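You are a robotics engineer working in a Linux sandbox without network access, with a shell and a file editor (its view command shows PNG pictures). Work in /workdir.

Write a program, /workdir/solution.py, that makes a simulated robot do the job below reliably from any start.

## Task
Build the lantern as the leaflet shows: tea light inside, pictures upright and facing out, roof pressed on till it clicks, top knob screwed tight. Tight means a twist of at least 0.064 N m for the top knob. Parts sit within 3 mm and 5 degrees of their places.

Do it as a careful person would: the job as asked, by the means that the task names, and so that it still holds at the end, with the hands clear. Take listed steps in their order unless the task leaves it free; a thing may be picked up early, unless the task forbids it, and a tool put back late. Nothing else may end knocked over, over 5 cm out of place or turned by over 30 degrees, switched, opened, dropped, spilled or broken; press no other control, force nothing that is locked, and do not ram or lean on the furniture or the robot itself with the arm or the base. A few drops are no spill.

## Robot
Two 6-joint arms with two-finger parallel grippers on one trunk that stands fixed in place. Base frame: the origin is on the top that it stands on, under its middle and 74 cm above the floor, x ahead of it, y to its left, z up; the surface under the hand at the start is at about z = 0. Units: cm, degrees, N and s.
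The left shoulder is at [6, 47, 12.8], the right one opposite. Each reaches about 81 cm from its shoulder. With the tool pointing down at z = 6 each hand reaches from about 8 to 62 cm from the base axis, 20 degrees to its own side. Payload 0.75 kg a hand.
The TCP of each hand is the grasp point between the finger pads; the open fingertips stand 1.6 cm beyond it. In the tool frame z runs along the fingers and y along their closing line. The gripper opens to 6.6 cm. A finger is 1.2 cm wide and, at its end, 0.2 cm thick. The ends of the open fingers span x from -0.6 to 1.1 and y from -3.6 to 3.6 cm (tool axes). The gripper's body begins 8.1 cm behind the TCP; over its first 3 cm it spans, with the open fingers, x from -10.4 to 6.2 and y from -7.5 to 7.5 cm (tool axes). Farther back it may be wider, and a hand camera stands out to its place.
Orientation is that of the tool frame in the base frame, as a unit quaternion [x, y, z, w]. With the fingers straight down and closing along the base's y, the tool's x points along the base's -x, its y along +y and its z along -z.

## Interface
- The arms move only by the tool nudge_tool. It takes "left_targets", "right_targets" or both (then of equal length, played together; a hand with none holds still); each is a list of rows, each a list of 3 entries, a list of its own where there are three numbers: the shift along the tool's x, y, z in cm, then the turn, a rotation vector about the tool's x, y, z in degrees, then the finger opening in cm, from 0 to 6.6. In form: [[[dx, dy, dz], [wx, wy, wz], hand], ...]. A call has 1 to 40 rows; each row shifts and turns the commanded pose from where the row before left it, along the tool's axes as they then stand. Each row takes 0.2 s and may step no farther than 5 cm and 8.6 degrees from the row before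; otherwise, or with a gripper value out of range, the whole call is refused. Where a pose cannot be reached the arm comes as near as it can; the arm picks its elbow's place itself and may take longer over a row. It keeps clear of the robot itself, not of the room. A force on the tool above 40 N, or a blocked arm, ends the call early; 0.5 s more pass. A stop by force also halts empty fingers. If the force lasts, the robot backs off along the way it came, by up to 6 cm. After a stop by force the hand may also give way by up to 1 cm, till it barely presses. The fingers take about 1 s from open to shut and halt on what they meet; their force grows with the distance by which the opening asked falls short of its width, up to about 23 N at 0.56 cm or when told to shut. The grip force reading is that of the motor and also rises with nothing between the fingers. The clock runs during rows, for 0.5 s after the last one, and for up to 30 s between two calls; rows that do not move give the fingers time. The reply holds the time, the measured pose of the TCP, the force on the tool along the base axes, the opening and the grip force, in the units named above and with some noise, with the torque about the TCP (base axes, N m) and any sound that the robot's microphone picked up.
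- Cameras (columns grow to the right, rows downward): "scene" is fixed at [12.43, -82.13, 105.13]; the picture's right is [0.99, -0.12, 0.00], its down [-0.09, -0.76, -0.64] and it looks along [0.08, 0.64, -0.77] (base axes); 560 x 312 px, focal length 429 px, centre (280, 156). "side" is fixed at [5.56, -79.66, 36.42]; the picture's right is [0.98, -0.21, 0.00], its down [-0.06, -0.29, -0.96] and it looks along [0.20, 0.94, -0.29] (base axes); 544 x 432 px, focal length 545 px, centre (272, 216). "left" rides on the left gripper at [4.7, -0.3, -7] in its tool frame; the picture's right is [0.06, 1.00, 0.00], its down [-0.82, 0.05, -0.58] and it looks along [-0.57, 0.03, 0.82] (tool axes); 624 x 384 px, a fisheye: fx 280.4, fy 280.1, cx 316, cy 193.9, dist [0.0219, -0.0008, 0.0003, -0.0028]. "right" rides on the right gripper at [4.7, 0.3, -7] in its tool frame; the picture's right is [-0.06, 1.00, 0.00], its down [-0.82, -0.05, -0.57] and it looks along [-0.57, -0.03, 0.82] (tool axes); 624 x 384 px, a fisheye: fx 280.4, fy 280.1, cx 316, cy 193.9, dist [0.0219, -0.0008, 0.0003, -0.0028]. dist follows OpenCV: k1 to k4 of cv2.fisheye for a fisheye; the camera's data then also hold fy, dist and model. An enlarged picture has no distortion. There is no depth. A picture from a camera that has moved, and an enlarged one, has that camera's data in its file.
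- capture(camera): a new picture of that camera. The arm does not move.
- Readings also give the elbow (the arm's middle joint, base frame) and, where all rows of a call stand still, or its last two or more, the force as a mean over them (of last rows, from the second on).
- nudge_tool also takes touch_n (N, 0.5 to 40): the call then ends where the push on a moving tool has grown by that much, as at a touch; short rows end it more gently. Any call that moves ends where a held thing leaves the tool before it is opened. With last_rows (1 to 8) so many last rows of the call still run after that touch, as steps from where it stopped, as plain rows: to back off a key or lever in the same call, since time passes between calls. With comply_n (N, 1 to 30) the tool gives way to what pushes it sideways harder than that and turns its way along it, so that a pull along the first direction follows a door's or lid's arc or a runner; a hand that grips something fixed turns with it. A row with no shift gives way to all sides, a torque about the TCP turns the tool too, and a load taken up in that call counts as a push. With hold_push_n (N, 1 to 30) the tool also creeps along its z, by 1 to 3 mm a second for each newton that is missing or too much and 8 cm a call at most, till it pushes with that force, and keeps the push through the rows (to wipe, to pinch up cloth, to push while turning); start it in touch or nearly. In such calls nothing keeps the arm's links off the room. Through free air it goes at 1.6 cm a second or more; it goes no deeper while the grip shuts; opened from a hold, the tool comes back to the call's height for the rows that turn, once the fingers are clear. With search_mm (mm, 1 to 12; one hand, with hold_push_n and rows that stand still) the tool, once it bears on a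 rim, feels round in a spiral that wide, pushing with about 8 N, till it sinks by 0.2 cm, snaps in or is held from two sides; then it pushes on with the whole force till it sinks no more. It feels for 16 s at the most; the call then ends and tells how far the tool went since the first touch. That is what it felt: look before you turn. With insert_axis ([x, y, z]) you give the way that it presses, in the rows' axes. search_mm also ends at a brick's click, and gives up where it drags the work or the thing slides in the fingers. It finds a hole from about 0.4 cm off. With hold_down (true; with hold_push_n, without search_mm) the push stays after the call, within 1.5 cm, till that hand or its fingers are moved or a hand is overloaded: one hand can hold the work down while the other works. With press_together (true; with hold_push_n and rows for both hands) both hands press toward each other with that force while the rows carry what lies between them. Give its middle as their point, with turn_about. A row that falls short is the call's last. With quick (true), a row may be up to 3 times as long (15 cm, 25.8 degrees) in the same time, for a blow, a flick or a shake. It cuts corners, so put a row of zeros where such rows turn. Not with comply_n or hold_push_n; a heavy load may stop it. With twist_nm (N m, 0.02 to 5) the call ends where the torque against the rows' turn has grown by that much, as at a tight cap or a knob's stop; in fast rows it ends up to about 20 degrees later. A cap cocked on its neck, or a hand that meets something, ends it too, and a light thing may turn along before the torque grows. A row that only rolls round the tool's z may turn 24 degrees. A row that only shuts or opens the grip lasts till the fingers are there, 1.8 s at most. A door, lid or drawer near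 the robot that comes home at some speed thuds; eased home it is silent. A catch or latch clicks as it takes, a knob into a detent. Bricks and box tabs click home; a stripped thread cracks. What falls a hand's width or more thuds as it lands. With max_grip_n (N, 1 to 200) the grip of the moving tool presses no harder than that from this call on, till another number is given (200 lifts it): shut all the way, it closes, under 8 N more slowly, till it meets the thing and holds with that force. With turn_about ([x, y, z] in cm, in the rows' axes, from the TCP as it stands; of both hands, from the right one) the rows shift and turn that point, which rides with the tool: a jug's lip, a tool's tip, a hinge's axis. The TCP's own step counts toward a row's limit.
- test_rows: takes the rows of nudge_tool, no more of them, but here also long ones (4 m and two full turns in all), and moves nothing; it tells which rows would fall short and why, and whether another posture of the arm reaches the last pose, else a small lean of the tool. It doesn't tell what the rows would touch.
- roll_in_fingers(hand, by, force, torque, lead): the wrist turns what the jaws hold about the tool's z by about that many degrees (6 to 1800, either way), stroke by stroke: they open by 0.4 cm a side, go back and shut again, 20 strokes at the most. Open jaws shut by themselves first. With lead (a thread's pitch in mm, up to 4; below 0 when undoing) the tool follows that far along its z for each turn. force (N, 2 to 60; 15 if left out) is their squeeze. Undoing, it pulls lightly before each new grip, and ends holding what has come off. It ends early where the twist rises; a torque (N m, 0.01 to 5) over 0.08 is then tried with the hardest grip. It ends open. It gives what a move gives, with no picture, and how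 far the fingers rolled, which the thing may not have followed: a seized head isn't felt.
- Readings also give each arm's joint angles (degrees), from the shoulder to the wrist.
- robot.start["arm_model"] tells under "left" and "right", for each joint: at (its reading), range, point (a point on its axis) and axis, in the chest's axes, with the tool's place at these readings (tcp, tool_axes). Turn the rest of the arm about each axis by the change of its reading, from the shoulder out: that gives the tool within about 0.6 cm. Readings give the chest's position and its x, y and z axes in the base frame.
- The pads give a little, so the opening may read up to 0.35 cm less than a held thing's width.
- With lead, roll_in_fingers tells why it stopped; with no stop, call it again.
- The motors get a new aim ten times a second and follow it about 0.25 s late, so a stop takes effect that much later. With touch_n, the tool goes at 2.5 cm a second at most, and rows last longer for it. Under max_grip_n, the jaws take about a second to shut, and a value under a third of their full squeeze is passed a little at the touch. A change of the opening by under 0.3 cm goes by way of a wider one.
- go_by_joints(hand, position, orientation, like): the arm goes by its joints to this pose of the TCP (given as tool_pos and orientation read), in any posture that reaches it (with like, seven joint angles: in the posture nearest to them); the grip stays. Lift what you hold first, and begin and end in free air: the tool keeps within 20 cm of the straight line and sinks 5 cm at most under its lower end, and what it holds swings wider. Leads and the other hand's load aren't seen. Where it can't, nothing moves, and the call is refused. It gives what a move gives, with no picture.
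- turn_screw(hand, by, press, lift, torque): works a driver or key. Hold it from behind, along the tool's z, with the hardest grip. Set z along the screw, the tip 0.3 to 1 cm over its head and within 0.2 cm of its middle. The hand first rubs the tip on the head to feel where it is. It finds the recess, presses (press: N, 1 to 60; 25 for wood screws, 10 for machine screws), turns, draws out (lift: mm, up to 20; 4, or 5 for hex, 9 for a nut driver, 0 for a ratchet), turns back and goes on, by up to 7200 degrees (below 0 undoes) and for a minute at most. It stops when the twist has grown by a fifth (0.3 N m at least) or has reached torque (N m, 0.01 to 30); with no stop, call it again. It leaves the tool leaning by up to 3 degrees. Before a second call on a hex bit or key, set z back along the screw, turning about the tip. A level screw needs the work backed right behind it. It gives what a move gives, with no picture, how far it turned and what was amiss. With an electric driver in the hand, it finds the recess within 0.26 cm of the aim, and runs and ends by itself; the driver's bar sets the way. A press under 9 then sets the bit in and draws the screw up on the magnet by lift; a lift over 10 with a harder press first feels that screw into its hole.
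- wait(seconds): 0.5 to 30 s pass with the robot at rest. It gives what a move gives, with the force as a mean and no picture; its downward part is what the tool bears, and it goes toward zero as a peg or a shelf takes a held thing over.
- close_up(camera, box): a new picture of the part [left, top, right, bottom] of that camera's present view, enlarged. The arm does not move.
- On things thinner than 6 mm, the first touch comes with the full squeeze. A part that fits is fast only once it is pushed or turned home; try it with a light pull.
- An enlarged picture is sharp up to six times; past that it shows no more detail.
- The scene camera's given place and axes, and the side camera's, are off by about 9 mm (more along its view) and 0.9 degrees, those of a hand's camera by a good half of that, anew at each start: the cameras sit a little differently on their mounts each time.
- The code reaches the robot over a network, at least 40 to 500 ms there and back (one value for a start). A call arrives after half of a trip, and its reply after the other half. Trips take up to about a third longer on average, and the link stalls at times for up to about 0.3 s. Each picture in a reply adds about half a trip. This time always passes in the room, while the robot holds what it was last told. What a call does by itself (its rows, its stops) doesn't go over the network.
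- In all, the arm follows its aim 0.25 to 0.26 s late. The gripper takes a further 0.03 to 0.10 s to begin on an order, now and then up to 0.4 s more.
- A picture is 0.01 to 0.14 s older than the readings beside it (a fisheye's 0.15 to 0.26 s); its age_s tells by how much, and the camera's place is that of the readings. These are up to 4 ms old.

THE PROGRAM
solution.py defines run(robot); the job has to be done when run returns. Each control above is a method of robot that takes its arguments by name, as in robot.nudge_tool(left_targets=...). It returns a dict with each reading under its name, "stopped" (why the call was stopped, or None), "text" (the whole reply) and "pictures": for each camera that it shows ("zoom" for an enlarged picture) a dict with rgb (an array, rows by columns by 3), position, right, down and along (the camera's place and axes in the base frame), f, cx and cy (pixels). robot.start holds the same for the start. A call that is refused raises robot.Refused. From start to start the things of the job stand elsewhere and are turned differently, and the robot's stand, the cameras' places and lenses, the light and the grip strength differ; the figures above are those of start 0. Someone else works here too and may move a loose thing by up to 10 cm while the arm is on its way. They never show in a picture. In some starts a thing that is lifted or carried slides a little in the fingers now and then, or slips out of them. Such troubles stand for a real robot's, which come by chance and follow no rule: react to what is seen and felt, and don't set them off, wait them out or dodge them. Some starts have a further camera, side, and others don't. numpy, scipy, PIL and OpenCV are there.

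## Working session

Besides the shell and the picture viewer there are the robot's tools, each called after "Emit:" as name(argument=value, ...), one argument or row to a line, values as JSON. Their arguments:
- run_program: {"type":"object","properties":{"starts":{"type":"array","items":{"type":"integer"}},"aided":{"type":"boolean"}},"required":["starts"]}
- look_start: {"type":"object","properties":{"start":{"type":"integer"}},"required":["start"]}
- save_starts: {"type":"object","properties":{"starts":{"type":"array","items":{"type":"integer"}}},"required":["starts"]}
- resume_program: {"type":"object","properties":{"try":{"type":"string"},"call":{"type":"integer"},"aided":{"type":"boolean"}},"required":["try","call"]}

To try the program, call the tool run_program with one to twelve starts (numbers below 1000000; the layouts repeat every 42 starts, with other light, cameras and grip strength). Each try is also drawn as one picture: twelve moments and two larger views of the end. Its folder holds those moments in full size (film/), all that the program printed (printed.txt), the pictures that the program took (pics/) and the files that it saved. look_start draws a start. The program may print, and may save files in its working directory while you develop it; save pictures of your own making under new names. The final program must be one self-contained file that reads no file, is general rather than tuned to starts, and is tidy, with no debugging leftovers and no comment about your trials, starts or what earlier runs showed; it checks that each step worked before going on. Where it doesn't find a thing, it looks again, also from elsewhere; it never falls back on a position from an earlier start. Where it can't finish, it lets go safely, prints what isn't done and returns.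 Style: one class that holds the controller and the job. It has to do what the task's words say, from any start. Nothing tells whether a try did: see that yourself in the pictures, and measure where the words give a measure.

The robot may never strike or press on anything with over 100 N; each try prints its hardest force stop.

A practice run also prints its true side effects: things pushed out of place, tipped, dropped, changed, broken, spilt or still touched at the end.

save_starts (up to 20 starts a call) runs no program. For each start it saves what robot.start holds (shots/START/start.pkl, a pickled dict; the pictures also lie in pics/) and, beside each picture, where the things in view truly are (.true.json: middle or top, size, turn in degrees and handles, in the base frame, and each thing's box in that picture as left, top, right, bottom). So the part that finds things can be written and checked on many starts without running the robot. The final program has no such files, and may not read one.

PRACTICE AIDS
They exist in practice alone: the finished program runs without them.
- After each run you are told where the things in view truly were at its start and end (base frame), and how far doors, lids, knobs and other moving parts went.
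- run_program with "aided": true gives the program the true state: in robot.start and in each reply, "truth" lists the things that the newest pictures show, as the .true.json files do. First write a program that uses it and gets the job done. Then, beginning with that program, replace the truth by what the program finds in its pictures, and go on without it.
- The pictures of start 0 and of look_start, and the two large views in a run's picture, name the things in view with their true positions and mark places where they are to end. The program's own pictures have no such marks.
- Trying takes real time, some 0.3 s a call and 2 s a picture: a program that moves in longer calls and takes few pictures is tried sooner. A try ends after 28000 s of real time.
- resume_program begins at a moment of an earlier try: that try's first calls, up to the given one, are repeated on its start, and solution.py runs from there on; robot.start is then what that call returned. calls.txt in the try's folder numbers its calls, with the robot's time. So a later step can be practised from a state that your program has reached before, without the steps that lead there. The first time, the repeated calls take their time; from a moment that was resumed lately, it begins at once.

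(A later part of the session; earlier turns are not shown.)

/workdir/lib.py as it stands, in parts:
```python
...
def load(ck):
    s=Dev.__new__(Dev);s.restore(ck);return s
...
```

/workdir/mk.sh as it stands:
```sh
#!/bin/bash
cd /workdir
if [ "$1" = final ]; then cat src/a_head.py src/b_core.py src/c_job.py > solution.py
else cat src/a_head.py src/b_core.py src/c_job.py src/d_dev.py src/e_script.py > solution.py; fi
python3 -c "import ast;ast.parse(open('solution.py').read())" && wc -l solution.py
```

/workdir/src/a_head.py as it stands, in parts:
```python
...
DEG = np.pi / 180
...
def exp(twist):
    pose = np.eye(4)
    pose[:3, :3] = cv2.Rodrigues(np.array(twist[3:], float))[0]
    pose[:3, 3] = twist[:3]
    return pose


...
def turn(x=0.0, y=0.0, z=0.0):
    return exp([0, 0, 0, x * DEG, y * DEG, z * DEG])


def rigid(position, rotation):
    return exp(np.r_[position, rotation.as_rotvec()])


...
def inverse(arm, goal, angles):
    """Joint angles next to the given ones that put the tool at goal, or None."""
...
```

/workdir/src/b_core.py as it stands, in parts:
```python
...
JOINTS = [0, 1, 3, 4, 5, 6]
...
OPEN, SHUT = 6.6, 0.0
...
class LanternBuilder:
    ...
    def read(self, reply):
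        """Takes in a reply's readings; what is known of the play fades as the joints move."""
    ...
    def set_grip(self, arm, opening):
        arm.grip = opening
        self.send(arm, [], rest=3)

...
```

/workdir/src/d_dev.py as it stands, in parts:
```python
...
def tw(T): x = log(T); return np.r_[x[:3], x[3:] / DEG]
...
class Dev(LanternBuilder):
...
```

```bash
cd /workdir && cat lib.py; ls shots/0 shots/0/pics; python3 - <<'E'
import json,glob,pickle
import numpy as np
for s in range(40):
    T={}
    for f in sorted(glob.glob(f'shots/{s}/pics/*.true.json')):
        d=json.load(open(f)); d=d if isinstance(d,list) else d.get('things',d)
        for t in d:
            c=t.get('centre') or t.get('top')
            T[(t['name'],round(c[0]),round(c[1]))]=t
    st=pickle.load(open(f'shots/{s}/start.pkl','rb'))
    def g(n): 
        return ' '.join(f"({t['centre'][0]:.0f},{t['centre'][1]:.0f}|{t.get('yaw',0):.0f})" for k,t in T.items() if n in k[0])
    print(s,'F',g('frame'),'R',g('roof'),'L',g('light'),'K',g('knob'),'Lf',g('leaflet'),'sh',np.round(st['arm_model']['left']['point'][1],0),np.round(st['left_tool_pos']),np.round(st['right_tool_pos']), 'side' in st['pictures'], set(k[0] for k in T)-{'lantern frame','lantern roof','picture panel','electric tea light','top knob','leaflet'} or '')
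E
```

```text
import sys
src=''.join(open(f'/workdir/src/{f}.py').read() for f in('a_head','b_core','c_job','d_dev'))
exec(src)
def load(ck):
    s=Dev.__new__(Dev);s.restore(ck);return s
def joints(run,ck,h,lo=0,hi=9999):
    tape=pickle.load(open(f'runs/{run}/tape.pkl','rb'));s=load(ck);arm=s.arms[h=='right'];aim=arm.aim;n=int(os.environ.get('N0',0));qa=arm.angles;prev=None
    for name,kw,r in tape[1:]:
        n+=1
        if name!='nudge_tool' or h+'_targets' not in kw: continue
        for d,w,g in kw[h+'_targets']: aim=aim@exp(np.r_[d,np.array(w)*DEG])
        read=rigid(r[h+'_tool_pos'],Rotation.from_quat(r[h+'_orientation']));q=inverse(arm,read,np.array(r[h+'_joint angles'])[JOINTS]*DEG);qa=inverse(arm,aim,q)
        if prev is not None and lo<=n<=hi: print(n,len(kw[h+'_targets']),'daim',(qa-prev[0])/DEG,'dq',(q-prev[1])/DEG,'q-aim',(q-qa)/DEG)
        prev=qa,q
    print(q/DEG)
shots/0:
pics
start.pkl

shots/0/pics:
000_left.json
000_left.png
000_left.true.json
000_right.json
000_right.png
000_right.true.json
000_scene.json
000_scene.png
000_scene.true.json
000_side.json
000_side.png
000_side.true.json
0 F (24,0|-90) R (20,36|-87) L (20,13|-21) K (21,-32|-175) Lf (56,-7|-93) sh [ 6. 47.  0.] [34.  9. 26.] [ 31. -28.  27.] True 
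1 F (20,-5|-90) R (6,20|121) L (34,-8|9) K (33,-30|24) Lf (52,-4|-102) sh [ 6. 47.  0.] [29.  2. 23.] [ 30. -29.  34.] True 
2 F (24,5|-90) R (20,37|-34) L (37,18|-179) K (8,11|176) Lf (55,13|-90) sh [ 6. 47.  0.] [36. 28. 23.] [35. -6. 23.] True {'filament spool'}
3 F (24,5|-90) R (17,29|-148) L (35,-7|-45) K (12,9|28) Lf (54,-2|-87) sh [ 6. 47.  0.] [31. 18. 27.] [ 32. -15.  23.] True 
4 F (24,0|-90) R (25,37|-159) L (18,-19|-150) K (11,1|112) Lf (43,-3|-90) sh [ 6. 47.  0.] [35.  7. 23.] [ 39. -31.  26.] True {'stock carton'}
5 F (20,0|-90) R (10,30|113) L (32,-11|72) K (30,6|61) Lf (47,-0|-92) sh [ 6. 47.  0.] [28.  9. 28.] [ 35. -23.  23.] True {'stock carton'}
6 F (14,0|-90) R (28,38|-18) L (5,11|128) K (26,2|-104) Lf (44,-8|-80) sh [ 6. 47.  0.] [33. 13. 23.] [ 33. -12.  26.] True 
7 F (24,5|-90) R (28,46|125) L (12,-6|-149) K (16,13|-173) Lf (55,1|-77) sh [ 6. 47.  0.] [36. 21. 23.] [34. -9. 23.] True 
8 F (24,5|-90) R (14,25|-55) L (14,-12|10) K (15,-4|164) Lf (56,12|-100) sh [ 6. 47.  0.] [28.  7. 28.] [ 29. -20.  27.] True 
9 F (20,5|-90) R (5,20|-169) L (16,-15|89) K (35,19|42) Lf (45,-7|-74) sh [ 6. 47.  0.] [31. 17. 23.] [ 33. -13.  23.] True 
10 F (20,0|-90) R (6,30|-11) L (4,-12|-108) K (8,6|166) Lf (41,-9|-82) sh [ 6. 47.  0.] [35.  7. 23.] [ 41. -30.  23.] True {'stock carton'}
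11 F (14,5|-90) R (8,21|-84) L (30,5|16) K (25,-2|30) Lf (47,3|-95) sh [ 6. 47.  0.] [36. 22. 23.] [ 32. -14.  26.] True 
12 F (20,0|-90) R (7,32|100) L (9,-11|-69) K (29,-5|31) Lf (48,-2|-84) sh [ 6. 47.  0.] [35.  6. 23.] [ 30. -19.  30.] True 
13 F (20,0|-90) R (2,22|155) L (32,34|142) K (33,11|-38) Lf (51,-5|-89) sh [ 6. 47.  0.] [32. 27. 29.] [29. -4. 27.] True {'filament spool'}
14 F (24,5|-90) R (15,32|-102) L (45,21|35) K (21,-8|-65) Lf (54,-9|-99) sh [ 6. 47.  0.] [32. 15. 23.] [ 33. -12.  23.] True 
15 F (24,5|-90) R (17,32|116) L (12,-2|140) K (12,8|-150) Lf (55,2|-76) sh [ 6. 47.  0.] [36. 21. 23.] [28. -6. 27.] True 
16 F (24,10|-90) R (13,26|62) L (13,-6|-13) K (22,-6|-118) Lf (55,20|-76) sh [ 6. 47.  0.] [31. 17. 23.] [ 34. -10.  23.] True 
17 F (24,15|-90) R (17,29|-148) L (22,42|10) K (36,7|-90) Lf  sh [ 6. 47.  0.] [33. 43. 34.] [ 40. -47.  20.] True {'stock carton'}
18 F (20,15|-90) R (-2,25|23) L (34,30|67) K (33,-9|38) Lf (49,14|-88) sh [ 6. 47.  0.] [29. 30. 34.] [ 40. -47.  20.] True {'stock carton'}
19 F (20,10|-90) R (27,48|150) L (8,18|-149) K (31,15|178) Lf  sh [ 6. 47.  0.] [35. 44. 26.] [ 40. -47.  20.] True {'filament spool', 'stock carton'}
20 F (24,10|-90) R (22,49|173) L (36,22|150) K (11,-14|-76) Lf (53,4|-85) sh [ 6. 47.  0.] [35. 23. 23.] [28. -5. 26.] True 
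21 F (24,5|-90) R (22,18|-80) L (21,32|-68) K (10,7|-160) Lf (55,1|-102) sh [ 6. 47.  0.] [34. 29. 25.] [29. -2. 23.] True 
22 F (24,5|-90) R (2,23|-26) L (41,25|-56) K (35,-7|-176) Lf (57,-2|-104) sh [ 6. 47.  0.] [32. 15. 23.] [35. -6. 23.] True 
23 F  R (-5,30|169) L (26,-7|65) K (26,-21|-34) Lf  sh [ 6. 47.  0.] [40. 47. 20.] [ 27. -36.  35.] True {'filament spool', 'stock carton'}
24 F (24,0|-90) R (7,27|71) L (19,-16|175) K (38,8|-20) Lf (54,8|-99) sh [ 6. 47.  0.] [34. 11. 26.] [ 31. -17.  26.] True 
25 F (24,5|-90) R (17,30|-135) L (11,-7|-132) K (33,2|-16) Lf (56,-2|-82) sh [ 6. 47.  0.] [32. 15. 27.] [ 32. -15.  23.] True 
26 F (24,5|-90) R (40,43|-90) L (37,-7|157) K (11,8|101) Lf (56,9|-82) sh [ 6. 47.  0.] [32. 14. 23.] [ 32. -14.  23.] True 
27 F (24,10|-90) R (35,50|113) L (36,15|8) K (36,-1|77) Lf (51,16|-88) sh [ 6. 47.  0.] [34. 24. 27.] [ 34. -10.  23.] True 
28 F (24,5|-90) R (22,43|-111) L (36,24|100) K (19,25|82) Lf (55,13|-100) sh [ 6. 47.  0.] [38. 31. 25.] [ 40. -47.  20.] True {'filament spool', 'stock carton'}
29 F (20,0|-90) R (3,15|-73) L (25,35|169) K (2,-9|153) Lf (53,1|-100) sh [ 6. 47.  0.] [28. 21. 30.] [28. -9. 28.] True 
30 F (20,5|-90) R (34,44|-70) L (30,22|7) K (30,11|-118) Lf (47,7|-92) sh [ 6. 47.  0.] [34. 33. 29.] [29. -3. 23.] True {'filament spool'}
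31 F (24,-5|-90) R (12,34|-83) L (13,18|82) K (40,12|17) Lf (50,-17|-84) sh [ 6. 47.  0.] [33. 12. 23.] [ 32. -14.  23.] True 
32 F (24,15|-90) R (10,31|-29) L (12,2|-151) K (26,-13|-125) Lf (50,20|-107) sh [ 6. 47.  0.] [34. 25. 26.] [ 34. -10.  23.] True {'stock carton'}
33 F (24,5|-90) R (28,52|-103) L (16,-10|37) K (35,-7|29) Lf (53,13|-103) sh [ 6. 47.  0.] [34.  8. 25.] [ 36. -20.  23.] True {'stock carton'}
34 F (20,10|-90) R (26,50|78) L (41,32|-147) K (30,21|-165) Lf  sh [ 6. 47.  0.] [31. 35. 35.] [ 40. -47.  20.] True {'stock carton'}
35 F  R (8,31|43) L (7,-19|-40) K (32,-29|142) Lf (45,7|-93) sh [ 6. 47.  0.] [40. 47. 23.] [ 40. -42.  23.] True {'filament spool', 'stock carton'}
36 F (20,5|-90) R (11,31|-6) L (33,-0|114) K (13,-24|-41) Lf (50,-7|-82) sh [ 6. 47.  0.] [34.  8. 23.] [ 35. -22.  23.] True {'stock carton'}
37 F (24,0|-90) R (16,27|-106) L (9,-6|-93) K (35,-10|63) Lf (54,2|-79) sh [ 6. 47.  0.] [35.  5. 23.] [ 34. -25.  23.] True {'stock carton'}
38 F (24,0|-90) R (6,27|-130) L (38,-4|124) K (36,7|-148) Lf (54,-4|-85) sh [ 6. 47.  0.] [34. 10. 23.] [ 32. -15.  25.] True 
39 F (24,-5|-90) R (15,30|81) L (7,14|45) K (39,-20|-75) Lf (55,-6|-94) sh [ 6. 47.  0.] [34.  8. 23.] [ 36. -31.  26.] True {'stock carton'}
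```

```bash
cd /workdir && head -60 runs/017_start0/printed.txt | cut -c1-200; tail -12 runs/017_start0/printed.txt | cut -c1-200; ls -la --time-style=full-iso runs/017_start0 | head -20
```

```text
   m[2] l f280 fingers   ok sup 0.79 n 48 chi 3 [ 0.29  0.01 -0.66  0.11  0.11 -0.11]
   m[2] l f280 rack      ok sup 0.75 n 122 chi 1 [ 0.89  0.37 -0.91  2.92 -0.24  5.11]
   m[2] l f280 panel     ok sup 0.89 n 49 chi 8 [-0.31  0.29  0.59 -3.96  1.75 -1.86]
   m[2] l f280 roof      ok sup 0.96 n 258 chi 0 [-0.23 -0.24 -0.01 -0.08 -0.03  2.34]
   m[2] l f280 tea light ok sup 0.85 n 167 chi 1 [ 0.23 -0.07  0.09 -0.21  0.42 -0.03]
   m[4] l f280 fingers   ok sup 0.98 n 48 chi 0 [ 0.   -0.   -0.    0.03  0.03 -0.  ]
   m[4] l f280 rack      ok sup 0.75 n 36 chi 1 [ 0.69 -0.77  0.42 -1.15 -0.86  0.16]
   m[4] l f280 frame     ok sup 0.77 n 432 chi 4 [-0.3  -0.18 -0.29 -0.21  0.87 -1.06]
   m[4] l f280 nest      ok sup 0.87 n 143 chi 1 [-0.01  0.09  0.07  0.06  0.11  0.23]
   m[4] l f280 rack      NO sup 0.50 n 151 chi 2 [ 0.41 -0.43  0.09 -0.26 -0.09  8.58]
   m[4] l f280 panel     ok sup 0.84 n 40 chi 0 [ 0.01  0.03  0.02 -0.05  0.2  -0.06]
   m[6] l f280 fingers   ok sup 0.78 n 48 chi 0 [ 0.   -0.    0.   -0.03  0.06 -0.01]
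   m[6] l f280 frame     ok sup 0.69 n 114 chi 1 [ 0.42 -0.31  0.3  -0.16 -0.26 -0.19]
   m[6] l f280 nest      ok sup 0.80 n 59 chi 16 [-0.12 -0.33  0.11 -0.14  0.5   0.09]
   m[6] l f280 rack      ok sup 0.79 n 106 chi 1 [ 0.05  0.06  0.17  0.1  -0.27 -0.02]
   m[6] l f280 panel     ok sup 0.66 n 33 chi 1 [-0.03  0.03  0.02 -0.08  0.07 -0.11]
   m[6] l f280 panel     ok sup 0.55 n 40 chi 0 [-0.03  0.11 -0.02  0.02  0.58 -0.01]
   m[8] l f280 fingers   ok sup 0.91 n 48 chi 0 [ 0.   -0.    0.    0.01  0.   -0.01]
   m[8] l f280 frame     ok sup 0.99 n 53 chi 1 [-0.01  0.3  -0.61  0.64  0.39  0.38]
   m[8] l f280 nest      ok sup 0.98 n 86 chi 15 [ 0.21 -0.23  0.19 -0.28 -0.24 -0.38]
   m[8] l f280 rack      ok sup 0.83 n 118 chi 2 [ 0.08  0.03  0.15  0.19 -0.18  0.09]
   m[8] l f280 panel     ok sup 0.86 n 35 chi 1 [ 0.    0.05  0.03  0.14 -0.33  0.07]
   m[8] l f280 panel     ok sup 0.97 n 59 chi 1 [-0.02 -0.03  0.05 -0.18  0.02  0.  ]
   m[10] r f280 fingers   ok sup 0.81 n 48 chi 3 [ 0.76 -0.08  0.05 -0.11 -0.01  0.1 ]
   m[10] r f280 frame     ok sup 0.83 n 167 chi 6 [ 1.23  2.27 -0.17  2.05  1.22  3.05]
   m[10] r f280 nest      ok sup 0.96 n 121 chi 6 [-0.12  0.03 -0.31 -0.3   1.09  0.66]
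   m[10] r f280 rack      ok sup 0.62 n 125 chi 0 [ 0.59  0.57  0.06 -0.07  0.    0.98]
   m[10] r f280 panel     ok sup 0.91 n 25 chi 2 [-0.01 -0.19  0.07 -0.26  1.12 -0.17]
   m[10] r f280 panel     ok sup 0.93 n 48 chi 3 [-0.07 -0.13  0.2  -0.2   0.78 -0.2 ]
   m[10] r f280 top knob  ok sup 0.95 n 214 chi 0 [-0.04  0.22  0.07 -0.03 -0.02  0.02]
   m[12] r f280 fingers   ok sup 0.96 n 48 chi 0 [ 0.    0.01 -0.01  0.05  0.02  0.02]
   m[12] r f280 frame     ok sup 0.80 n 450 chi 3 [-0.58  1.09  0.88  1.42  0.45  1.1 ]
   m[12] r f280 nest      ok sup 0.93 n 150 chi 2 [ 0.01 -0.03  0.1   0.05  0.17 -0.03]
   m[12] r f280 rack      ok sup 0.83 n 119 chi 0 [-0.04 -0.   -0.01 -0.04 -0.14  0.03]
   m[12] r f280 rack      ok sup 0.86 n 40 chi 2 [-0.15  0.01  0.04 -0.04  0.12 -0.61]
   m[12] r f280 panel     ok sup 0.85 n 62 chi 2 [ 0.08 -0.02  0.   -0.06  0.11  0.35]
   m[12] r f280 panel     ok sup 0.95 n 41 chi 1 [ 0.04  0.01 -0.03 -0.04  0.38 -0.11]
   m[12] r f280 panel     ok sup 0.95 n 40 chi 2 [-0.   -0.09  0.02 -0.    0.53  0.01]
   m[14] r f280 fingers   ok sup 0.88 n 48 chi 0 [0.   0.01 0.   0.05 0.   0.04]
   m[14] r f280 frame     ok sup 0.94 n 144 chi 2 [-0.35  0.63  0.    0.63  0.81 -0.14]
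   m[14] r f280 nest      ok sup 0.94 n 72 chi 1 [-0.01  0.01  0.06 -0.04 -0.09  0.16]
   m[14] r f280 rack      ok sup 0.79 n 76 chi 2 [ 0.12 -0.07  0.19 -0.08 -0.36  0.12]
   m[14] r f280 panel     NO sup 0.41 n 38 chi 0 [-0.02  0.    0.04 -0.06 -0.24  0.04]
   m[14] r f280 panel     ok sup 0.70 n 39 chi 0 [ 0.   -0.01  0.01  0.06  0.04  0.01]
   m[16] r f280 fingers   ok sup 0.98 n 48 chi 0 [ 0.    0.   -0.    0.01  0.01  0.02]
   m[16] r f280 rack      ok sup 0.85 n 124 chi 1 [-0.01 -0.16 -0.35 -0.63  0.24  0.11]
   m[16] r f280 panel     ok sup 0.92 n 46 chi 1 [-0.01  0.05 -0.05  0.17 -0.27  0.  ]
   m[16] r f280 panel     ok sup 0.94 n 56 chi 1 [ 0.02  0.02  0.01 -0.29  0.03  0.16]
    nest [22.82 -0.69 -0.01  0.06  0.11  0.66] [0.3  0.29 0.02]
    frame [22.83 -0.63 -0.02  0.05  0.09  0.31] [0.3  0.29 0.02]
    rack [27.62 19.37  0.01 -0.02 -0.01  0.51] [0.32 0.3  0.02]
    rack [ 28.05 -20.63   0.01   0.01   0.01   0.68] [0.34 0.31 0.02]
    panel [  27.66   14.47    0.42   -0.93   -0.21 -179.45] [0.31 0.3  0.03] 4.9 0.62
    panel [  27.57   24.46    0.4    -0.9    -0.06 -179.55] [0.34 0.3  0.03] 4.2 0.56
    panel [  28.11  -25.68    0.41   -0.68    0.02 -179.35] [0.36 0.31 0.04] 4.2 0.5
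    panel [  28.    -15.69    0.42   -0.31    0.1  -179.25] [0.33 0.31 0.03] 4.9 0.66
    tea light [18.54 12.76  0.   -0.01  0.01  0.  ] [0.31 0.29 0.02]
    roof [17.76 35.12 -0.   -0.   -0.03  3.08] [0.37 0.3  0.02]
    top knob [ 20.23 -32.92   0.     0.    -0.     0.  ] [0.39 0.29 0.02]
    leaflet [46.5  -7.25  0.    0.    0.   -5.  ] [1.   1.   0.02]
    rack [ 28.78 -20.22   0.02  -0.05   0.08   0.7 ] [0.15 0.13 0.02]
    panel [27.41  0.03  1.7   0.22  0.75  0.76] [0.19 0.2  0.13] 4.9 0.62
    panel [23.43  3.58  1.79  0.19  0.28 90.76] [0.14 0.18 0.08] 4.2 0.56
    panel [  19.54   -0.51    1.13   -0.59   -0.42 -179.45] [0.2  0.19 0.2 ] 4.2 0.5
    panel [ 23.54  -4.26   1.49   1.3    1.33 -89.6 ] [0.17 0.18 0.1 ] 4.9 0.66
    tea light [23.44 -0.14  2.   -0.19  0.78  0.12] [0.14 0.13 0.04]
    roof [18.4  35.5   0.    0.01 -0.03  3.3 ] [0.19 0.16 0.02]
    top knob [ 20.93 -32.51   0.     0.    -0.01   0.  ] [0.18 0.15 0.02]
    leaflet [46.5  -7.25  0.    0.    0.   -5.  ] [1.   1.   0.02]
    left [ 1.4  -0.07  0.49 -1.91  2.05 -1.23] [ 0.    0.26 -1.28  0.59  0.95 -0.  ] [-0.03  0.16 -0.33 -0.11  0.28  0.06] [ 4.46 -0.28 -6.39]
    right [ 1.92 -1.07  0.53 -3.15  0.44  3.54] [ 0.    0.56  0.12  0.51 -0.   -0.  ] [ 0.17 -0.14  0.03  0.18  0.02 -0.08] [ 4.06  0.36 -7.01]
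calls 264 pictures 56 cpu 18 clock 344.2
total 69040
drwxr-xr-x  5 agent agent     4096 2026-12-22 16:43:38.284915574 +0000 .
drwxr-xr-x 25 agent agent     4096 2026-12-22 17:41:08.158773122 +0000 ..
-rw-r--r--  1 agent agent     5782 1970-01-01 00:00:00.000000000 +0000 calls.txt
-rw-r--r--  1 agent agent   701359 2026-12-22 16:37:59.960901304 +0000 ck_light.pkl
-rw-r--r--  1 agent agent   701683 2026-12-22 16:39:12.324904356 +0000 ck_panel0.pkl
-rw-r--r--  1 agent agent   702007 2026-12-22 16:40:31.332907689 +0000 ck_panel1.pkl
-rw-r--r--  1 agent agent   702331 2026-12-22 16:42:07.937945732 +0000 ck_panel2.pkl
-rw-r--r--  1 agent agent   702655 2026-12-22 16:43:24.324914985 +0000 ck_panel3.pkl
-rw-r--r--  1 agent agent   700706 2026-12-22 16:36:54.927922500 +0000 ck_survey.pkl
drwxr-xr-x  2 agent agent     4096 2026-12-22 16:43:38.260915573 +0000 film
-rw-r--r--  1 agent agent  1350204 1970-01-01 00:00:00.000000000 +0000 film.png
drwxr-xr-x  2 agent agent     4096 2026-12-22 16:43:24.632914998 +0000 ov
drwxr-xr-x  2 agent agent     4096 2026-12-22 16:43:24.102455340 +0000 pics
-rw-r--r--  1 agent agent    36047 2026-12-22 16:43:24.680915000 +0000 printed.txt
-rw-r--r--  1 agent agent    57954 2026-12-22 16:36:08.257291549 +0000 solution.py
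-rw-r--r--  1 agent agent 64986307 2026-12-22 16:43:24.680915000 +0000 tape.pkl
```

```bash
cd /workdir && cat > src/e_script.py <<'E'
RESUME = ('/workdir/runs/025_start0/ck_near7.pkl', 422)
def script(s):
    arm = s.arms[1]; thing = s.knob; Dev.quiet = True
    def st(tag):
        r = s.robot.last
        print(tag, f'[{s.robot.n}] roll', round(arm.angles[5] / DEG, 1), 'aimroll', round(twist(), 2), 'F', r['right_wrist_force'], 'T', r['right_wrist_torque'], arm.opening, r['clock'])
    def roll(by, step, **opt):
        n = int(abs(by) / step) + 1
        rows = [[[0, 0, 0], [0, 0, by / n], arm.grip]] * n
        r = s.robot.nudge_tool(right_targets=rows, **opt); s.read(r); arm.aim = arm.aim @ turn(z=by)
        return r
    twist = lambda: tw(inv(arm.read) @ arm.aim)[5]
    for stroke in range(3):
        while arm.angles[5] < 130 * DEG:
            r = roll(min(140, 140 - arm.angles[5] / DEG), 5, twist_nm=0.04); st('roll')
            if r['stopped']:
                arm.aim = arm.read
                for k in range(10):
                    roll(2, 5); st('fine')
                    if s.robot.last['right_wrist_torque'][2] > 0.2: return
        s.set_grip(arm, 4); roll(-275, 7); st('back'); s.set_grip(arm, SHUT); st('shut')
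E
./mk.sh
```

```text
1153 solution.py
```

Emit:
resume_program(
  try="025_start0",
  call=422,
)

```text
start 0: the program ran to its end; ended at 686 s after 35 calls; force stops 0; side effects: ln finial is still touched; picture: runs/026_start0/film.png
truly, at the start (base frame, cm): electric tea light middle [20.2, 13.3, 2.0], turned -21.0 degrees; picture panel middle [29.5, 25.0, 4.4], turned -90.0 degrees; picture panel middle [29.5, 15.0, 4.4], turned -90.0 degrees; picture panel middle [29.5, -15.0, 4.4], turned -90.0 degrees; picture panel middle [29.5, -25.0, 4.4], turned -90.0 degrees; lantern roof middle [19.6, 35.7, 2.8], turned -87.0 degrees; top knob middle [21.4, -32.0, 1.7], turned -175.0 degrees; lantern frame middle [24.5, 0.0, 5.1], turned -90.0 degrees; leaflet middle [56.3, -7.1, 13.3], turned -93.0 degrees
truly, at the end (base frame, cm): picture panel middle [24.5, 3.6, 5.9], turned 180.0 degrees; picture panel middle [24.5, -4.0, 5.8], turned 0.0 degrees; picture panel middle [20.8, -0.1, 5.8], turned -90.0 degrees; lantern roof middle [24.5, -0.3, 12.0], turned 0.0 degrees; top knob middle [24.5, -0.4, 15.5], turned -105.0 degrees; lantern frame middle [24.5, -0.1, 5.2], turned -90.0 degrees; leaflet middle [56.3, -7.1, 13.3], turned -93.0 degrees
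oll -82.5 aimroll 1.45 F [-2.8, -6.3, -2.1] T [0.3, -0.25, 0.08] 2.48 648.8
fine [435] roll -80.9 aimroll 1.78 F [-1.6, -5.1, -1.2] T [0.27, -0.2, 0.14] 2.48 649.5
fine [436] roll -78.7 aimroll 1.61 F [-2.2, -6.4, 0.2] T [0.28, -0.25, 0.1] 2.48 650.3
fine [437] roll -76.4 aimroll 1.36 F [-1.7, -5.5, -1.2] T [0.26, -0.22, 0.13] 2.48 651.0
fine [438] roll -75.0 aimroll 2.02 F [-1.4, -3.4, 0.6] T [0.25, 0.0, 0.18] 2.48 651.8
  [439] nudge_tool: stopped in row 10 (right hand): the held thing left the tool; the commanded pose is now the measured one stopped in row 10 (right hand): the held thing left the tool; the commanded pose is now the measured one
roll [439] roll -37.4 aimroll 103.86 F [5.0, 8.4, 4.7] T [-0.19, 0.16, 0.01] 0.0 655.4
fine [440] roll -35.9 aimroll 0.53 F [-2.1, -3.9, -1.2] T [0.2, 0.04, 0.02] 0.0 656.1
fine [441] roll -33.7 aimroll 0.32 F [-1.9, -3.0, -1.1] T [-0.13, 0.08, 0.05] 0.0 656.9
fine [442] roll -31.8 aimroll 0.37 F [-2.4, -7.0, -2.6] T [-0.04, 0.05, 0.02] 0.0 657.6
fine [443] roll -29.8 aimroll 0.42 F [-2.0, -5.8, -2.3] T [-0.02, 0.07, 0.06] 0.0 658.4
fine [444] roll -27.9 aimroll 0.48 F [1.4, 2.4, 1.7] T [-0.21, 0.19, 0.04] 0.0 659.1
fine [445] roll -26.0 aimroll 0.61 F [0.1, 1.1, 0.9] T [-0.15, 0.15, -0.01] 0.0 659.9
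fine [446] roll -23.9 aimroll 0.58 F [1.1, 1.5, 1.1] T [-0.2, 0.14, 0.06] 0.0 660.6
fine [447] roll -22.1 aimroll 0.72 F [-0.6, -0.5, 0.3] T [-0.18, 0.12, 0.06] 0.0 661.4
fine [448] roll -19.8 aimroll 0.45 F [0.0, -0.2, 1.3] T [-0.15, 0.11, 0.03] 0.0 662.1
fine [449] roll -17.7 aimroll 0.42 F [2.2, 4.1, 5.1] T [-0.25, 0.14, 0.02] 0.0 662.9
roll [450] roll 121.8 aimroll 1.35 F [-1.7, -0.4, 3.1] T [-0.01, 0.07, 0.08] 0.0 670.5
roll [451] roll 140.1 aimroll 1.27 F [1.1, 7.5, 8.1] T [-0.17, 0.05, 0.05] 0.0 671.8
back [453] roll -134.3 aimroll -0.14 F [-2.4, -7.3, -2.3] T [0.06, -0.09, -0.05] 4.0 682.1
shut [454] roll -134.3 aimroll 0.22 F [-4.8, -8.6, -0.7] T [0.21, 0.0, -0.08] 2.49 683.5
  [455] nudge_tool: stopped in row 3 (right hand): the torque grew by the amount asked; the commanded pose is now the measured one stopped in row 3 (right hand): the torque grew by the amount asked; the commanded pose is now the measured one
roll [455] roll -132.7 aimroll 138.59 F [3.6, 9.6, 3.1] T [-0.24, 0.11, -0.06] 2.4 684.5
fine [456] roll -132.0 aimroll 1.3 F [1.5, 1.0, -0.2] T [0.1, -0.19, 0.01] 2.4 685.2
fine [457] roll -131.0 aimroll 2.27 F [1.3, 2.5, 0.8] T [-0.02, -0.09, 0.24] 2.4 686.0
calls 457 pictures 0 cpu 0 clock 686.0
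```

```bash
cd /workdir; head -24 runs/026_start0/printed.txt | cut -c1-260
```

```text
roll [423] roll 4.6 aimroll 0.61 F [-2.5, -4.3, 0.0] T [0.11, 0.14, 0.03] 2.49 622.8
roll [424] roll 140.0 aimroll 0.53 F [-1.5, -4.2, -0.1] T [0.04, 0.18, 0.03] 2.49 629.0
back [426] roll -134.5 aimroll -0.07 F [-0.6, -1.0, 0.7] T [-0.06, -0.01, 0.0] 3.98 638.9
shut [427] roll -134.5 aimroll -0.07 F [-1.5, -4.6, -0.1] T [0.19, 0.01, 0.03] 2.48 640.5
  [428] nudge_tool: stopped in row 10 (right hand): the torque grew by the amount asked; the commanded pose is now the measured one stopped in row 10 (right hand): the torque grew by the amount asked; the commanded pose is now the measured one
roll [428] roll -93.1 aimroll 98.56 F [2.5, 6.6, 4.3] T [-0.31, 0.15, -0.06] 2.48 644.1
fine [429] roll -92.1 aimroll 1.08 F [-0.9, -3.3, 0.2] T [0.23, 0.03, 0.08] 2.48 644.9
fine [430] roll -90.3 aimroll 1.21 F [-4.0, -8.8, -3.1] T [0.25, -0.17, 0.09] 2.48 645.6
fine [431] roll -88.5 aimroll 1.46 F [3.1, 5.8, 5.8] T [-0.34, 0.25, 0.13] 2.48 646.5
fine [432] roll -86.8 aimroll 1.67 F [-6.1, -13.4, -5.1] T [0.33, -0.26, 0.1] 2.48 647.2
fine [433] roll -84.5 aimroll 1.45 F [3.5, 6.9, 6.5] T [-0.34, 0.25, 0.15] 2.48 648.0
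fine [434] roll -82.5 aimroll 1.45 F [-2.8, -6.3, -2.1] T [0.3, -0.25, 0.08] 2.48 648.8
fine [435] roll -80.9 aimroll 1.78 F [-1.6, -5.1, -1.2] T [0.27, -0.2, 0.14] 2.48 649.5
fine [436] roll -78.7 aimroll 1.61 F [-2.2, -6.4, 0.2] T [0.28, -0.25, 0.1] 2.48 650.3
fine [437] roll -76.4 aimroll 1.36 F [-1.7, -5.5, -1.2] T [0.26, -0.22, 0.13] 2.48 651.0
fine [438] roll -75.0 aimroll 2.02 F [-1.4, -3.4, 0.6] T [0.25, 0.0, 0.18] 2.48 651.8
  [439] nudge_tool: stopped in row 10 (right hand): the held thing left the tool; the commanded pose is now the measured one stopped in row 10 (right hand): the held thing left the tool; the commanded pose is now the measured one
roll [439] roll -37.4 aimroll 103.86 F [5.0, 8.4, 4.7] T [-0.19, 0.16, 0.01] 0.0 655.4
fine [440] roll -35.9 aimroll 0.53 F [-2.1, -3.9, -1.2] T [0.2, 0.04, 0.02] 0.0 656.1
fine [441] roll -33.7 aimroll 0.32 F [-1.9, -3.0, -1.1] T [-0.13, 0.08, 0.05] 0.0 656.9
fine [442] roll -31.8 aimroll 0.37 F [-2.4, -7.0, -2.6] T [-0.04, 0.05, 0.02] 0.0 657.6
fine [443] roll -29.8 aimroll 0.42 F [-2.0, -5.8, -2.3] T [-0.02, 0.07, 0.06] 0.0 658.4
fine [444] roll -27.9 aimroll 0.48 F [1.4, 2.4, 1.7] T [-0.21, 0.19, 0.04] 0.0 659.1
fine [445] roll -26.0 aimroll 0.61 F [0.1, 1.1, 0.9] T [-0.15, 0.15, -0.01] 0.0 659.9
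```

```bash
cd /workdir && cat > an8.py <<'E'
from lib import *
for run,ck,n0,lo,hi in(('025_start0','runs/021_start0/ck_knobtouch.pkl',352,500,527),('026_start0','runs/025_start0/ck_near7.pkl',422,423,450)):
    tape=pickle.load(open(f'runs/{run}/tape.pkl','rb'));s=load(ck);arm=s.arms[1];aim=arm.aim;n=n0;h='right'
    for name,kw,r in tape[1:]:
        n+=1
        if name!='nudge_tool' or h+'_targets' not in kw: continue
        for d,w,g in kw[h+'_targets']: aim=aim@exp(np.r_[d,np.array(w)*DEG])
        read=rigid(r[h+'_tool_pos'],Rotation.from_quat(r[h+'_orientation']))
        if r['stopped']: aim=read
        q=inverse(arm,read,np.array(r[h+'_joint angles'])[JOINTS]*DEG);qa=inverse(arm,aim,q)
        if lo<=n<=hi: print(n,round(q[5]/DEG,1),'aim-q',(qa-q)/DEG,'T',r[h+'_wrist_torque'][2],r[h+'_opening'],r[h+'_finger_force'])
print(r['text'])
E
python3 an8.py
```

```text
500 -135.6 aim-q [ 0.57 -1.66  2.42  0.56 -1.41  1.11] T 0.04 2.48 23.3
501 -131.8 aim-q [ 0.59 -1.73  2.53  0.54 -1.53  1.4 ] T 0.04 2.48 22.7
502 -127.5 aim-q [ 0.57 -1.73  2.53  0.6  -1.52  1.1 ] T -0.01 2.48 23.3
503 -123.4 aim-q [ 0.6  -1.68  2.44  0.5  -1.44  0.97] T 0.07 2.48 22.9
504 -119.5 aim-q [ 0.58 -1.66  2.41  0.56 -1.43  1.04] T 0.08 2.48 22.7
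505 -115.4 aim-q [ 0.59 -1.56  2.24  0.51 -1.42  0.92] T 0.03 2.48 23.5
506 -111.3 aim-q [ 0.59 -1.64  2.38  0.5  -1.63  0.91] T 0.03 2.48 23.0
507 -107.4 aim-q [ 0.55 -1.55  2.23  0.57 -1.33  0.98] T 0.04 2.48 23.1
508 -103.8 aim-q [ 0.57 -1.57  2.26  0.5  -1.39  1.32] T 0.05 2.48 23.2
509 -99.7 aim-q [ 0.54 -1.62  2.35  0.57 -1.55  1.25] T 0.09 2.48 23.0
510 -95.9 aim-q [ 0.54 -1.54  2.19  0.58 -1.38  1.45] T 0.11 2.48 23.1
511 -92.2 aim-q [ 0.58 -1.56  2.22  0.5  -1.44  1.77] T 0.1 2.48 23.2
512 -88.3 aim-q [ 0.56 -1.54  2.19  0.52 -1.44  1.88] T 0.16 2.48 23.4
513 -84.2 aim-q [ 0.5  -1.56  2.23  0.66 -1.46  1.71] T 0.16 2.48 23.0
514 -80.8 aim-q [ 0.54 -1.54  2.2   0.56 -1.49  2.33] T 0.26 2.48 23.4
515 -79.1 aim-q [ 0.45 -1.58  2.3   0.66 -1.39  2.18] T 0.26 2.47 23.3
516 -77.3 aim-q [ 0.47 -1.57  2.27  0.56 -1.45  1.89] T 0.17 2.51 22.7
517 -76.1 aim-q [ 0.45 -1.53  2.2   0.55 -1.27  2.17] T 0.2 2.51 23.1
518 -74.5 aim-q [ 0.39 -1.57  2.28  0.57 -1.51  2.01] T 0.17 2.47 22.5
519 -73.2 aim-q [ 0.4  -1.59  2.33  0.57 -1.39  2.22] T 0.31 2.47 22.8
520 -72.2 aim-q [ 0.36 -1.52  2.2   0.68 -1.3   2.71] T 0.32 2.48 23.1
521 -70.7 aim-q [ 0.43 -1.61  2.37  0.58 -1.58  2.78] T 0.3 2.48 22.9
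522 -69.5 aim-q [ 0.5  -1.58  2.29  0.46 -1.51  3.01] T 0.32 2.48 23.4
523 -67.7 aim-q [ 0.45 -1.49  2.15  0.69 -1.41  2.72] T 0.33 2.48 22.5
524 -66.2 aim-q [ 0.48 -1.49  2.16  0.7  -1.39  2.76] T 0.28 2.48 23.1
525 -64.8 aim-q [ 0.61 -1.48  2.14  0.47 -1.46  2.89] T 0.32 2.48 23.1
526 -62.0 aim-q [ 0.55 -1.52  2.22  0.69 -1.67  1.56] T 0.14 2.45 22.2
527 -61.0 aim-q [ 0.56 -1.5   2.19  0.7  -1.4   0.55] T 0.05 3.95 0.0
423 4.6 aim-q [ 0.29 -1.27  1.79  0.42 -1.08  0.88] T 0.03 2.49 23.3
424 140.0 aim-q [ 0.36 -1.34  1.75  0.33 -0.99  0.87] T 0.03 2.49 22.8
425 140.2 aim-q [ 0.32 -1.36  1.9   0.52 -1.29  0.73] T 0.0 3.98 0.1
426 -134.5 aim-q [ 0.48 -1.35  1.92  0.5  -1.1   0.38] T 0.0 3.98 0.2
427 -134.5 aim-q [ 0.52 -1.36  1.91  0.5  -1.08  0.42] T 0.03 2.48 23.2
428 -93.1 aim-q [0. 0. 0. 0. 0. 0.] T -0.06 2.48 23.4
429 -92.1 aim-q [-0.09  0.01  0.01  0.14 -0.08  0.98] T 0.08 2.48 22.7
430 -90.3 aim-q [-0.06 -0.02  0.05  0.06 -0.19  1.14] T 0.09 2.48 23.3
431 -88.5 aim-q [-0.06  0.07 -0.08  0.04  0.01  1.39] T 0.13 2.48 22.9
432 -86.8 aim-q [-0.04 -0.08  0.17 -0.03 -0.29  1.63] T 0.1 2.48 22.6
433 -84.5 aim-q [-0.06 -0.1   0.2  -0.02 -0.25  1.39] T 0.15 2.48 23.1
434 -82.5 aim-q [-0.06  0.    0.04 -0.01 -0.13  1.39] T 0.08 2.48 24.0
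435 -80.9 aim-q [-0.06  0.09 -0.12 -0.01 -0.02  1.73] T 0.14 2.48 22.4
436 -78.7 aim-q [-0.07  0.07 -0.09  0.01 -0.09  1.54] T 0.1 2.48 22.6
437 -76.4 aim-q [-0.08  0.01 -0.    0.03 -0.19  1.28] T 0.13 2.48 23.0
438 -75.0 aim-q [-0.13  0.16 -0.26  0.13  0.09  1.9 ] T 0.18 2.48 22.5
439 -37.4 aim-q [0. 0. 0. 0. 0. 0.] T 0.01 0.0 18.2
440 -35.9 aim-q [-0.02 -0.02  0.04  0.09 -0.12  0.51] T 0.02 0.0 18.1
441 -33.7 aim-q [ 0.04 -0.01  0.    0.08 -0.52  0.36] T 0.05 0.0 18.0
442 -31.8 aim-q [ 0.07  0.02 -0.06 -0.03 -0.41  0.44] T 0.02 0.0 18.6
443 -29.8 aim-q [ 0.02  0.01 -0.02  0.08 -0.43  0.44] T 0.06 0.0 17.9
444 -27.9 aim-q [ 0.01  0.03 -0.02  0.09 -0.39  0.49] T 0.04 0.0 18.4
445 -26.0 aim-q [ 0.01 -0.04  0.09  0.05 -0.5   0.62] T -0.01 0.0 17.9
446 -23.9 aim-q [-0.03 -0.05  0.16  0.05 -0.51  0.55] T 0.06 0.0 17.9
447 -22.1 aim-q [-0.03 -0.01  0.1   0.06 -0.44  0.69] T 0.06 0.0 18.5
448 -19.8 aim-q [-0.04  0.02  0.06  0.06 -0.38  0.4 ] T 0.03 0.0 18.2
449 -17.7 aim-q [-0.06 -0.06  0.2   0.07 -0.39  0.36] T 0.02 0.0 17.9
450 121.8 aim-q [-0.56  0.02  0.26 -0.16 -0.54  0.78] T 0.08 0.0 18.2
clock: 686.0
left_tool_pos: [18.31, 10.5, 22.34]
left_orientation: [0.447, 0.824, -0.187, 0.293]
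left_wrist_force: [-0.5, -0.3, 0.6]
left_wrist_torque: [-0.01, -0.02, 0.0]
left_opening: 6.6
left_finger_force: 0.0
left_joint angles: [76.6, -18.1, 0.0, 119.0, -15.6, 40.5, 27.9]
left_elbow: [5.16, 50.52, 43.32]
right_tool_pos: [24.76, -0.28, 16.5]
right_orientation: [0.987, 0.157, -0.016, -0.02]
right_wrist_force: [1.3, 2.5, 0.8]
right_wrist_torque: [-0.02, -0.09, 0.24]
right_opening: 2.4
right_finger_force: 23.0
right_joint angles: [67.0, 29.7, 0.0, 59.3, 2.7, 90.1, -131.1]
right_elbow: [13.75, -28.45, 35.69]
right joints allow a turn about the tool's z of: [300.0, -40.0]
chest position: [0.01, 0.0, 12.77]
chest axes: [[1.0, 0.0, 0.0], [0.0, 1.0, 0.0], [0.0, 0.0, 1.0]]
```

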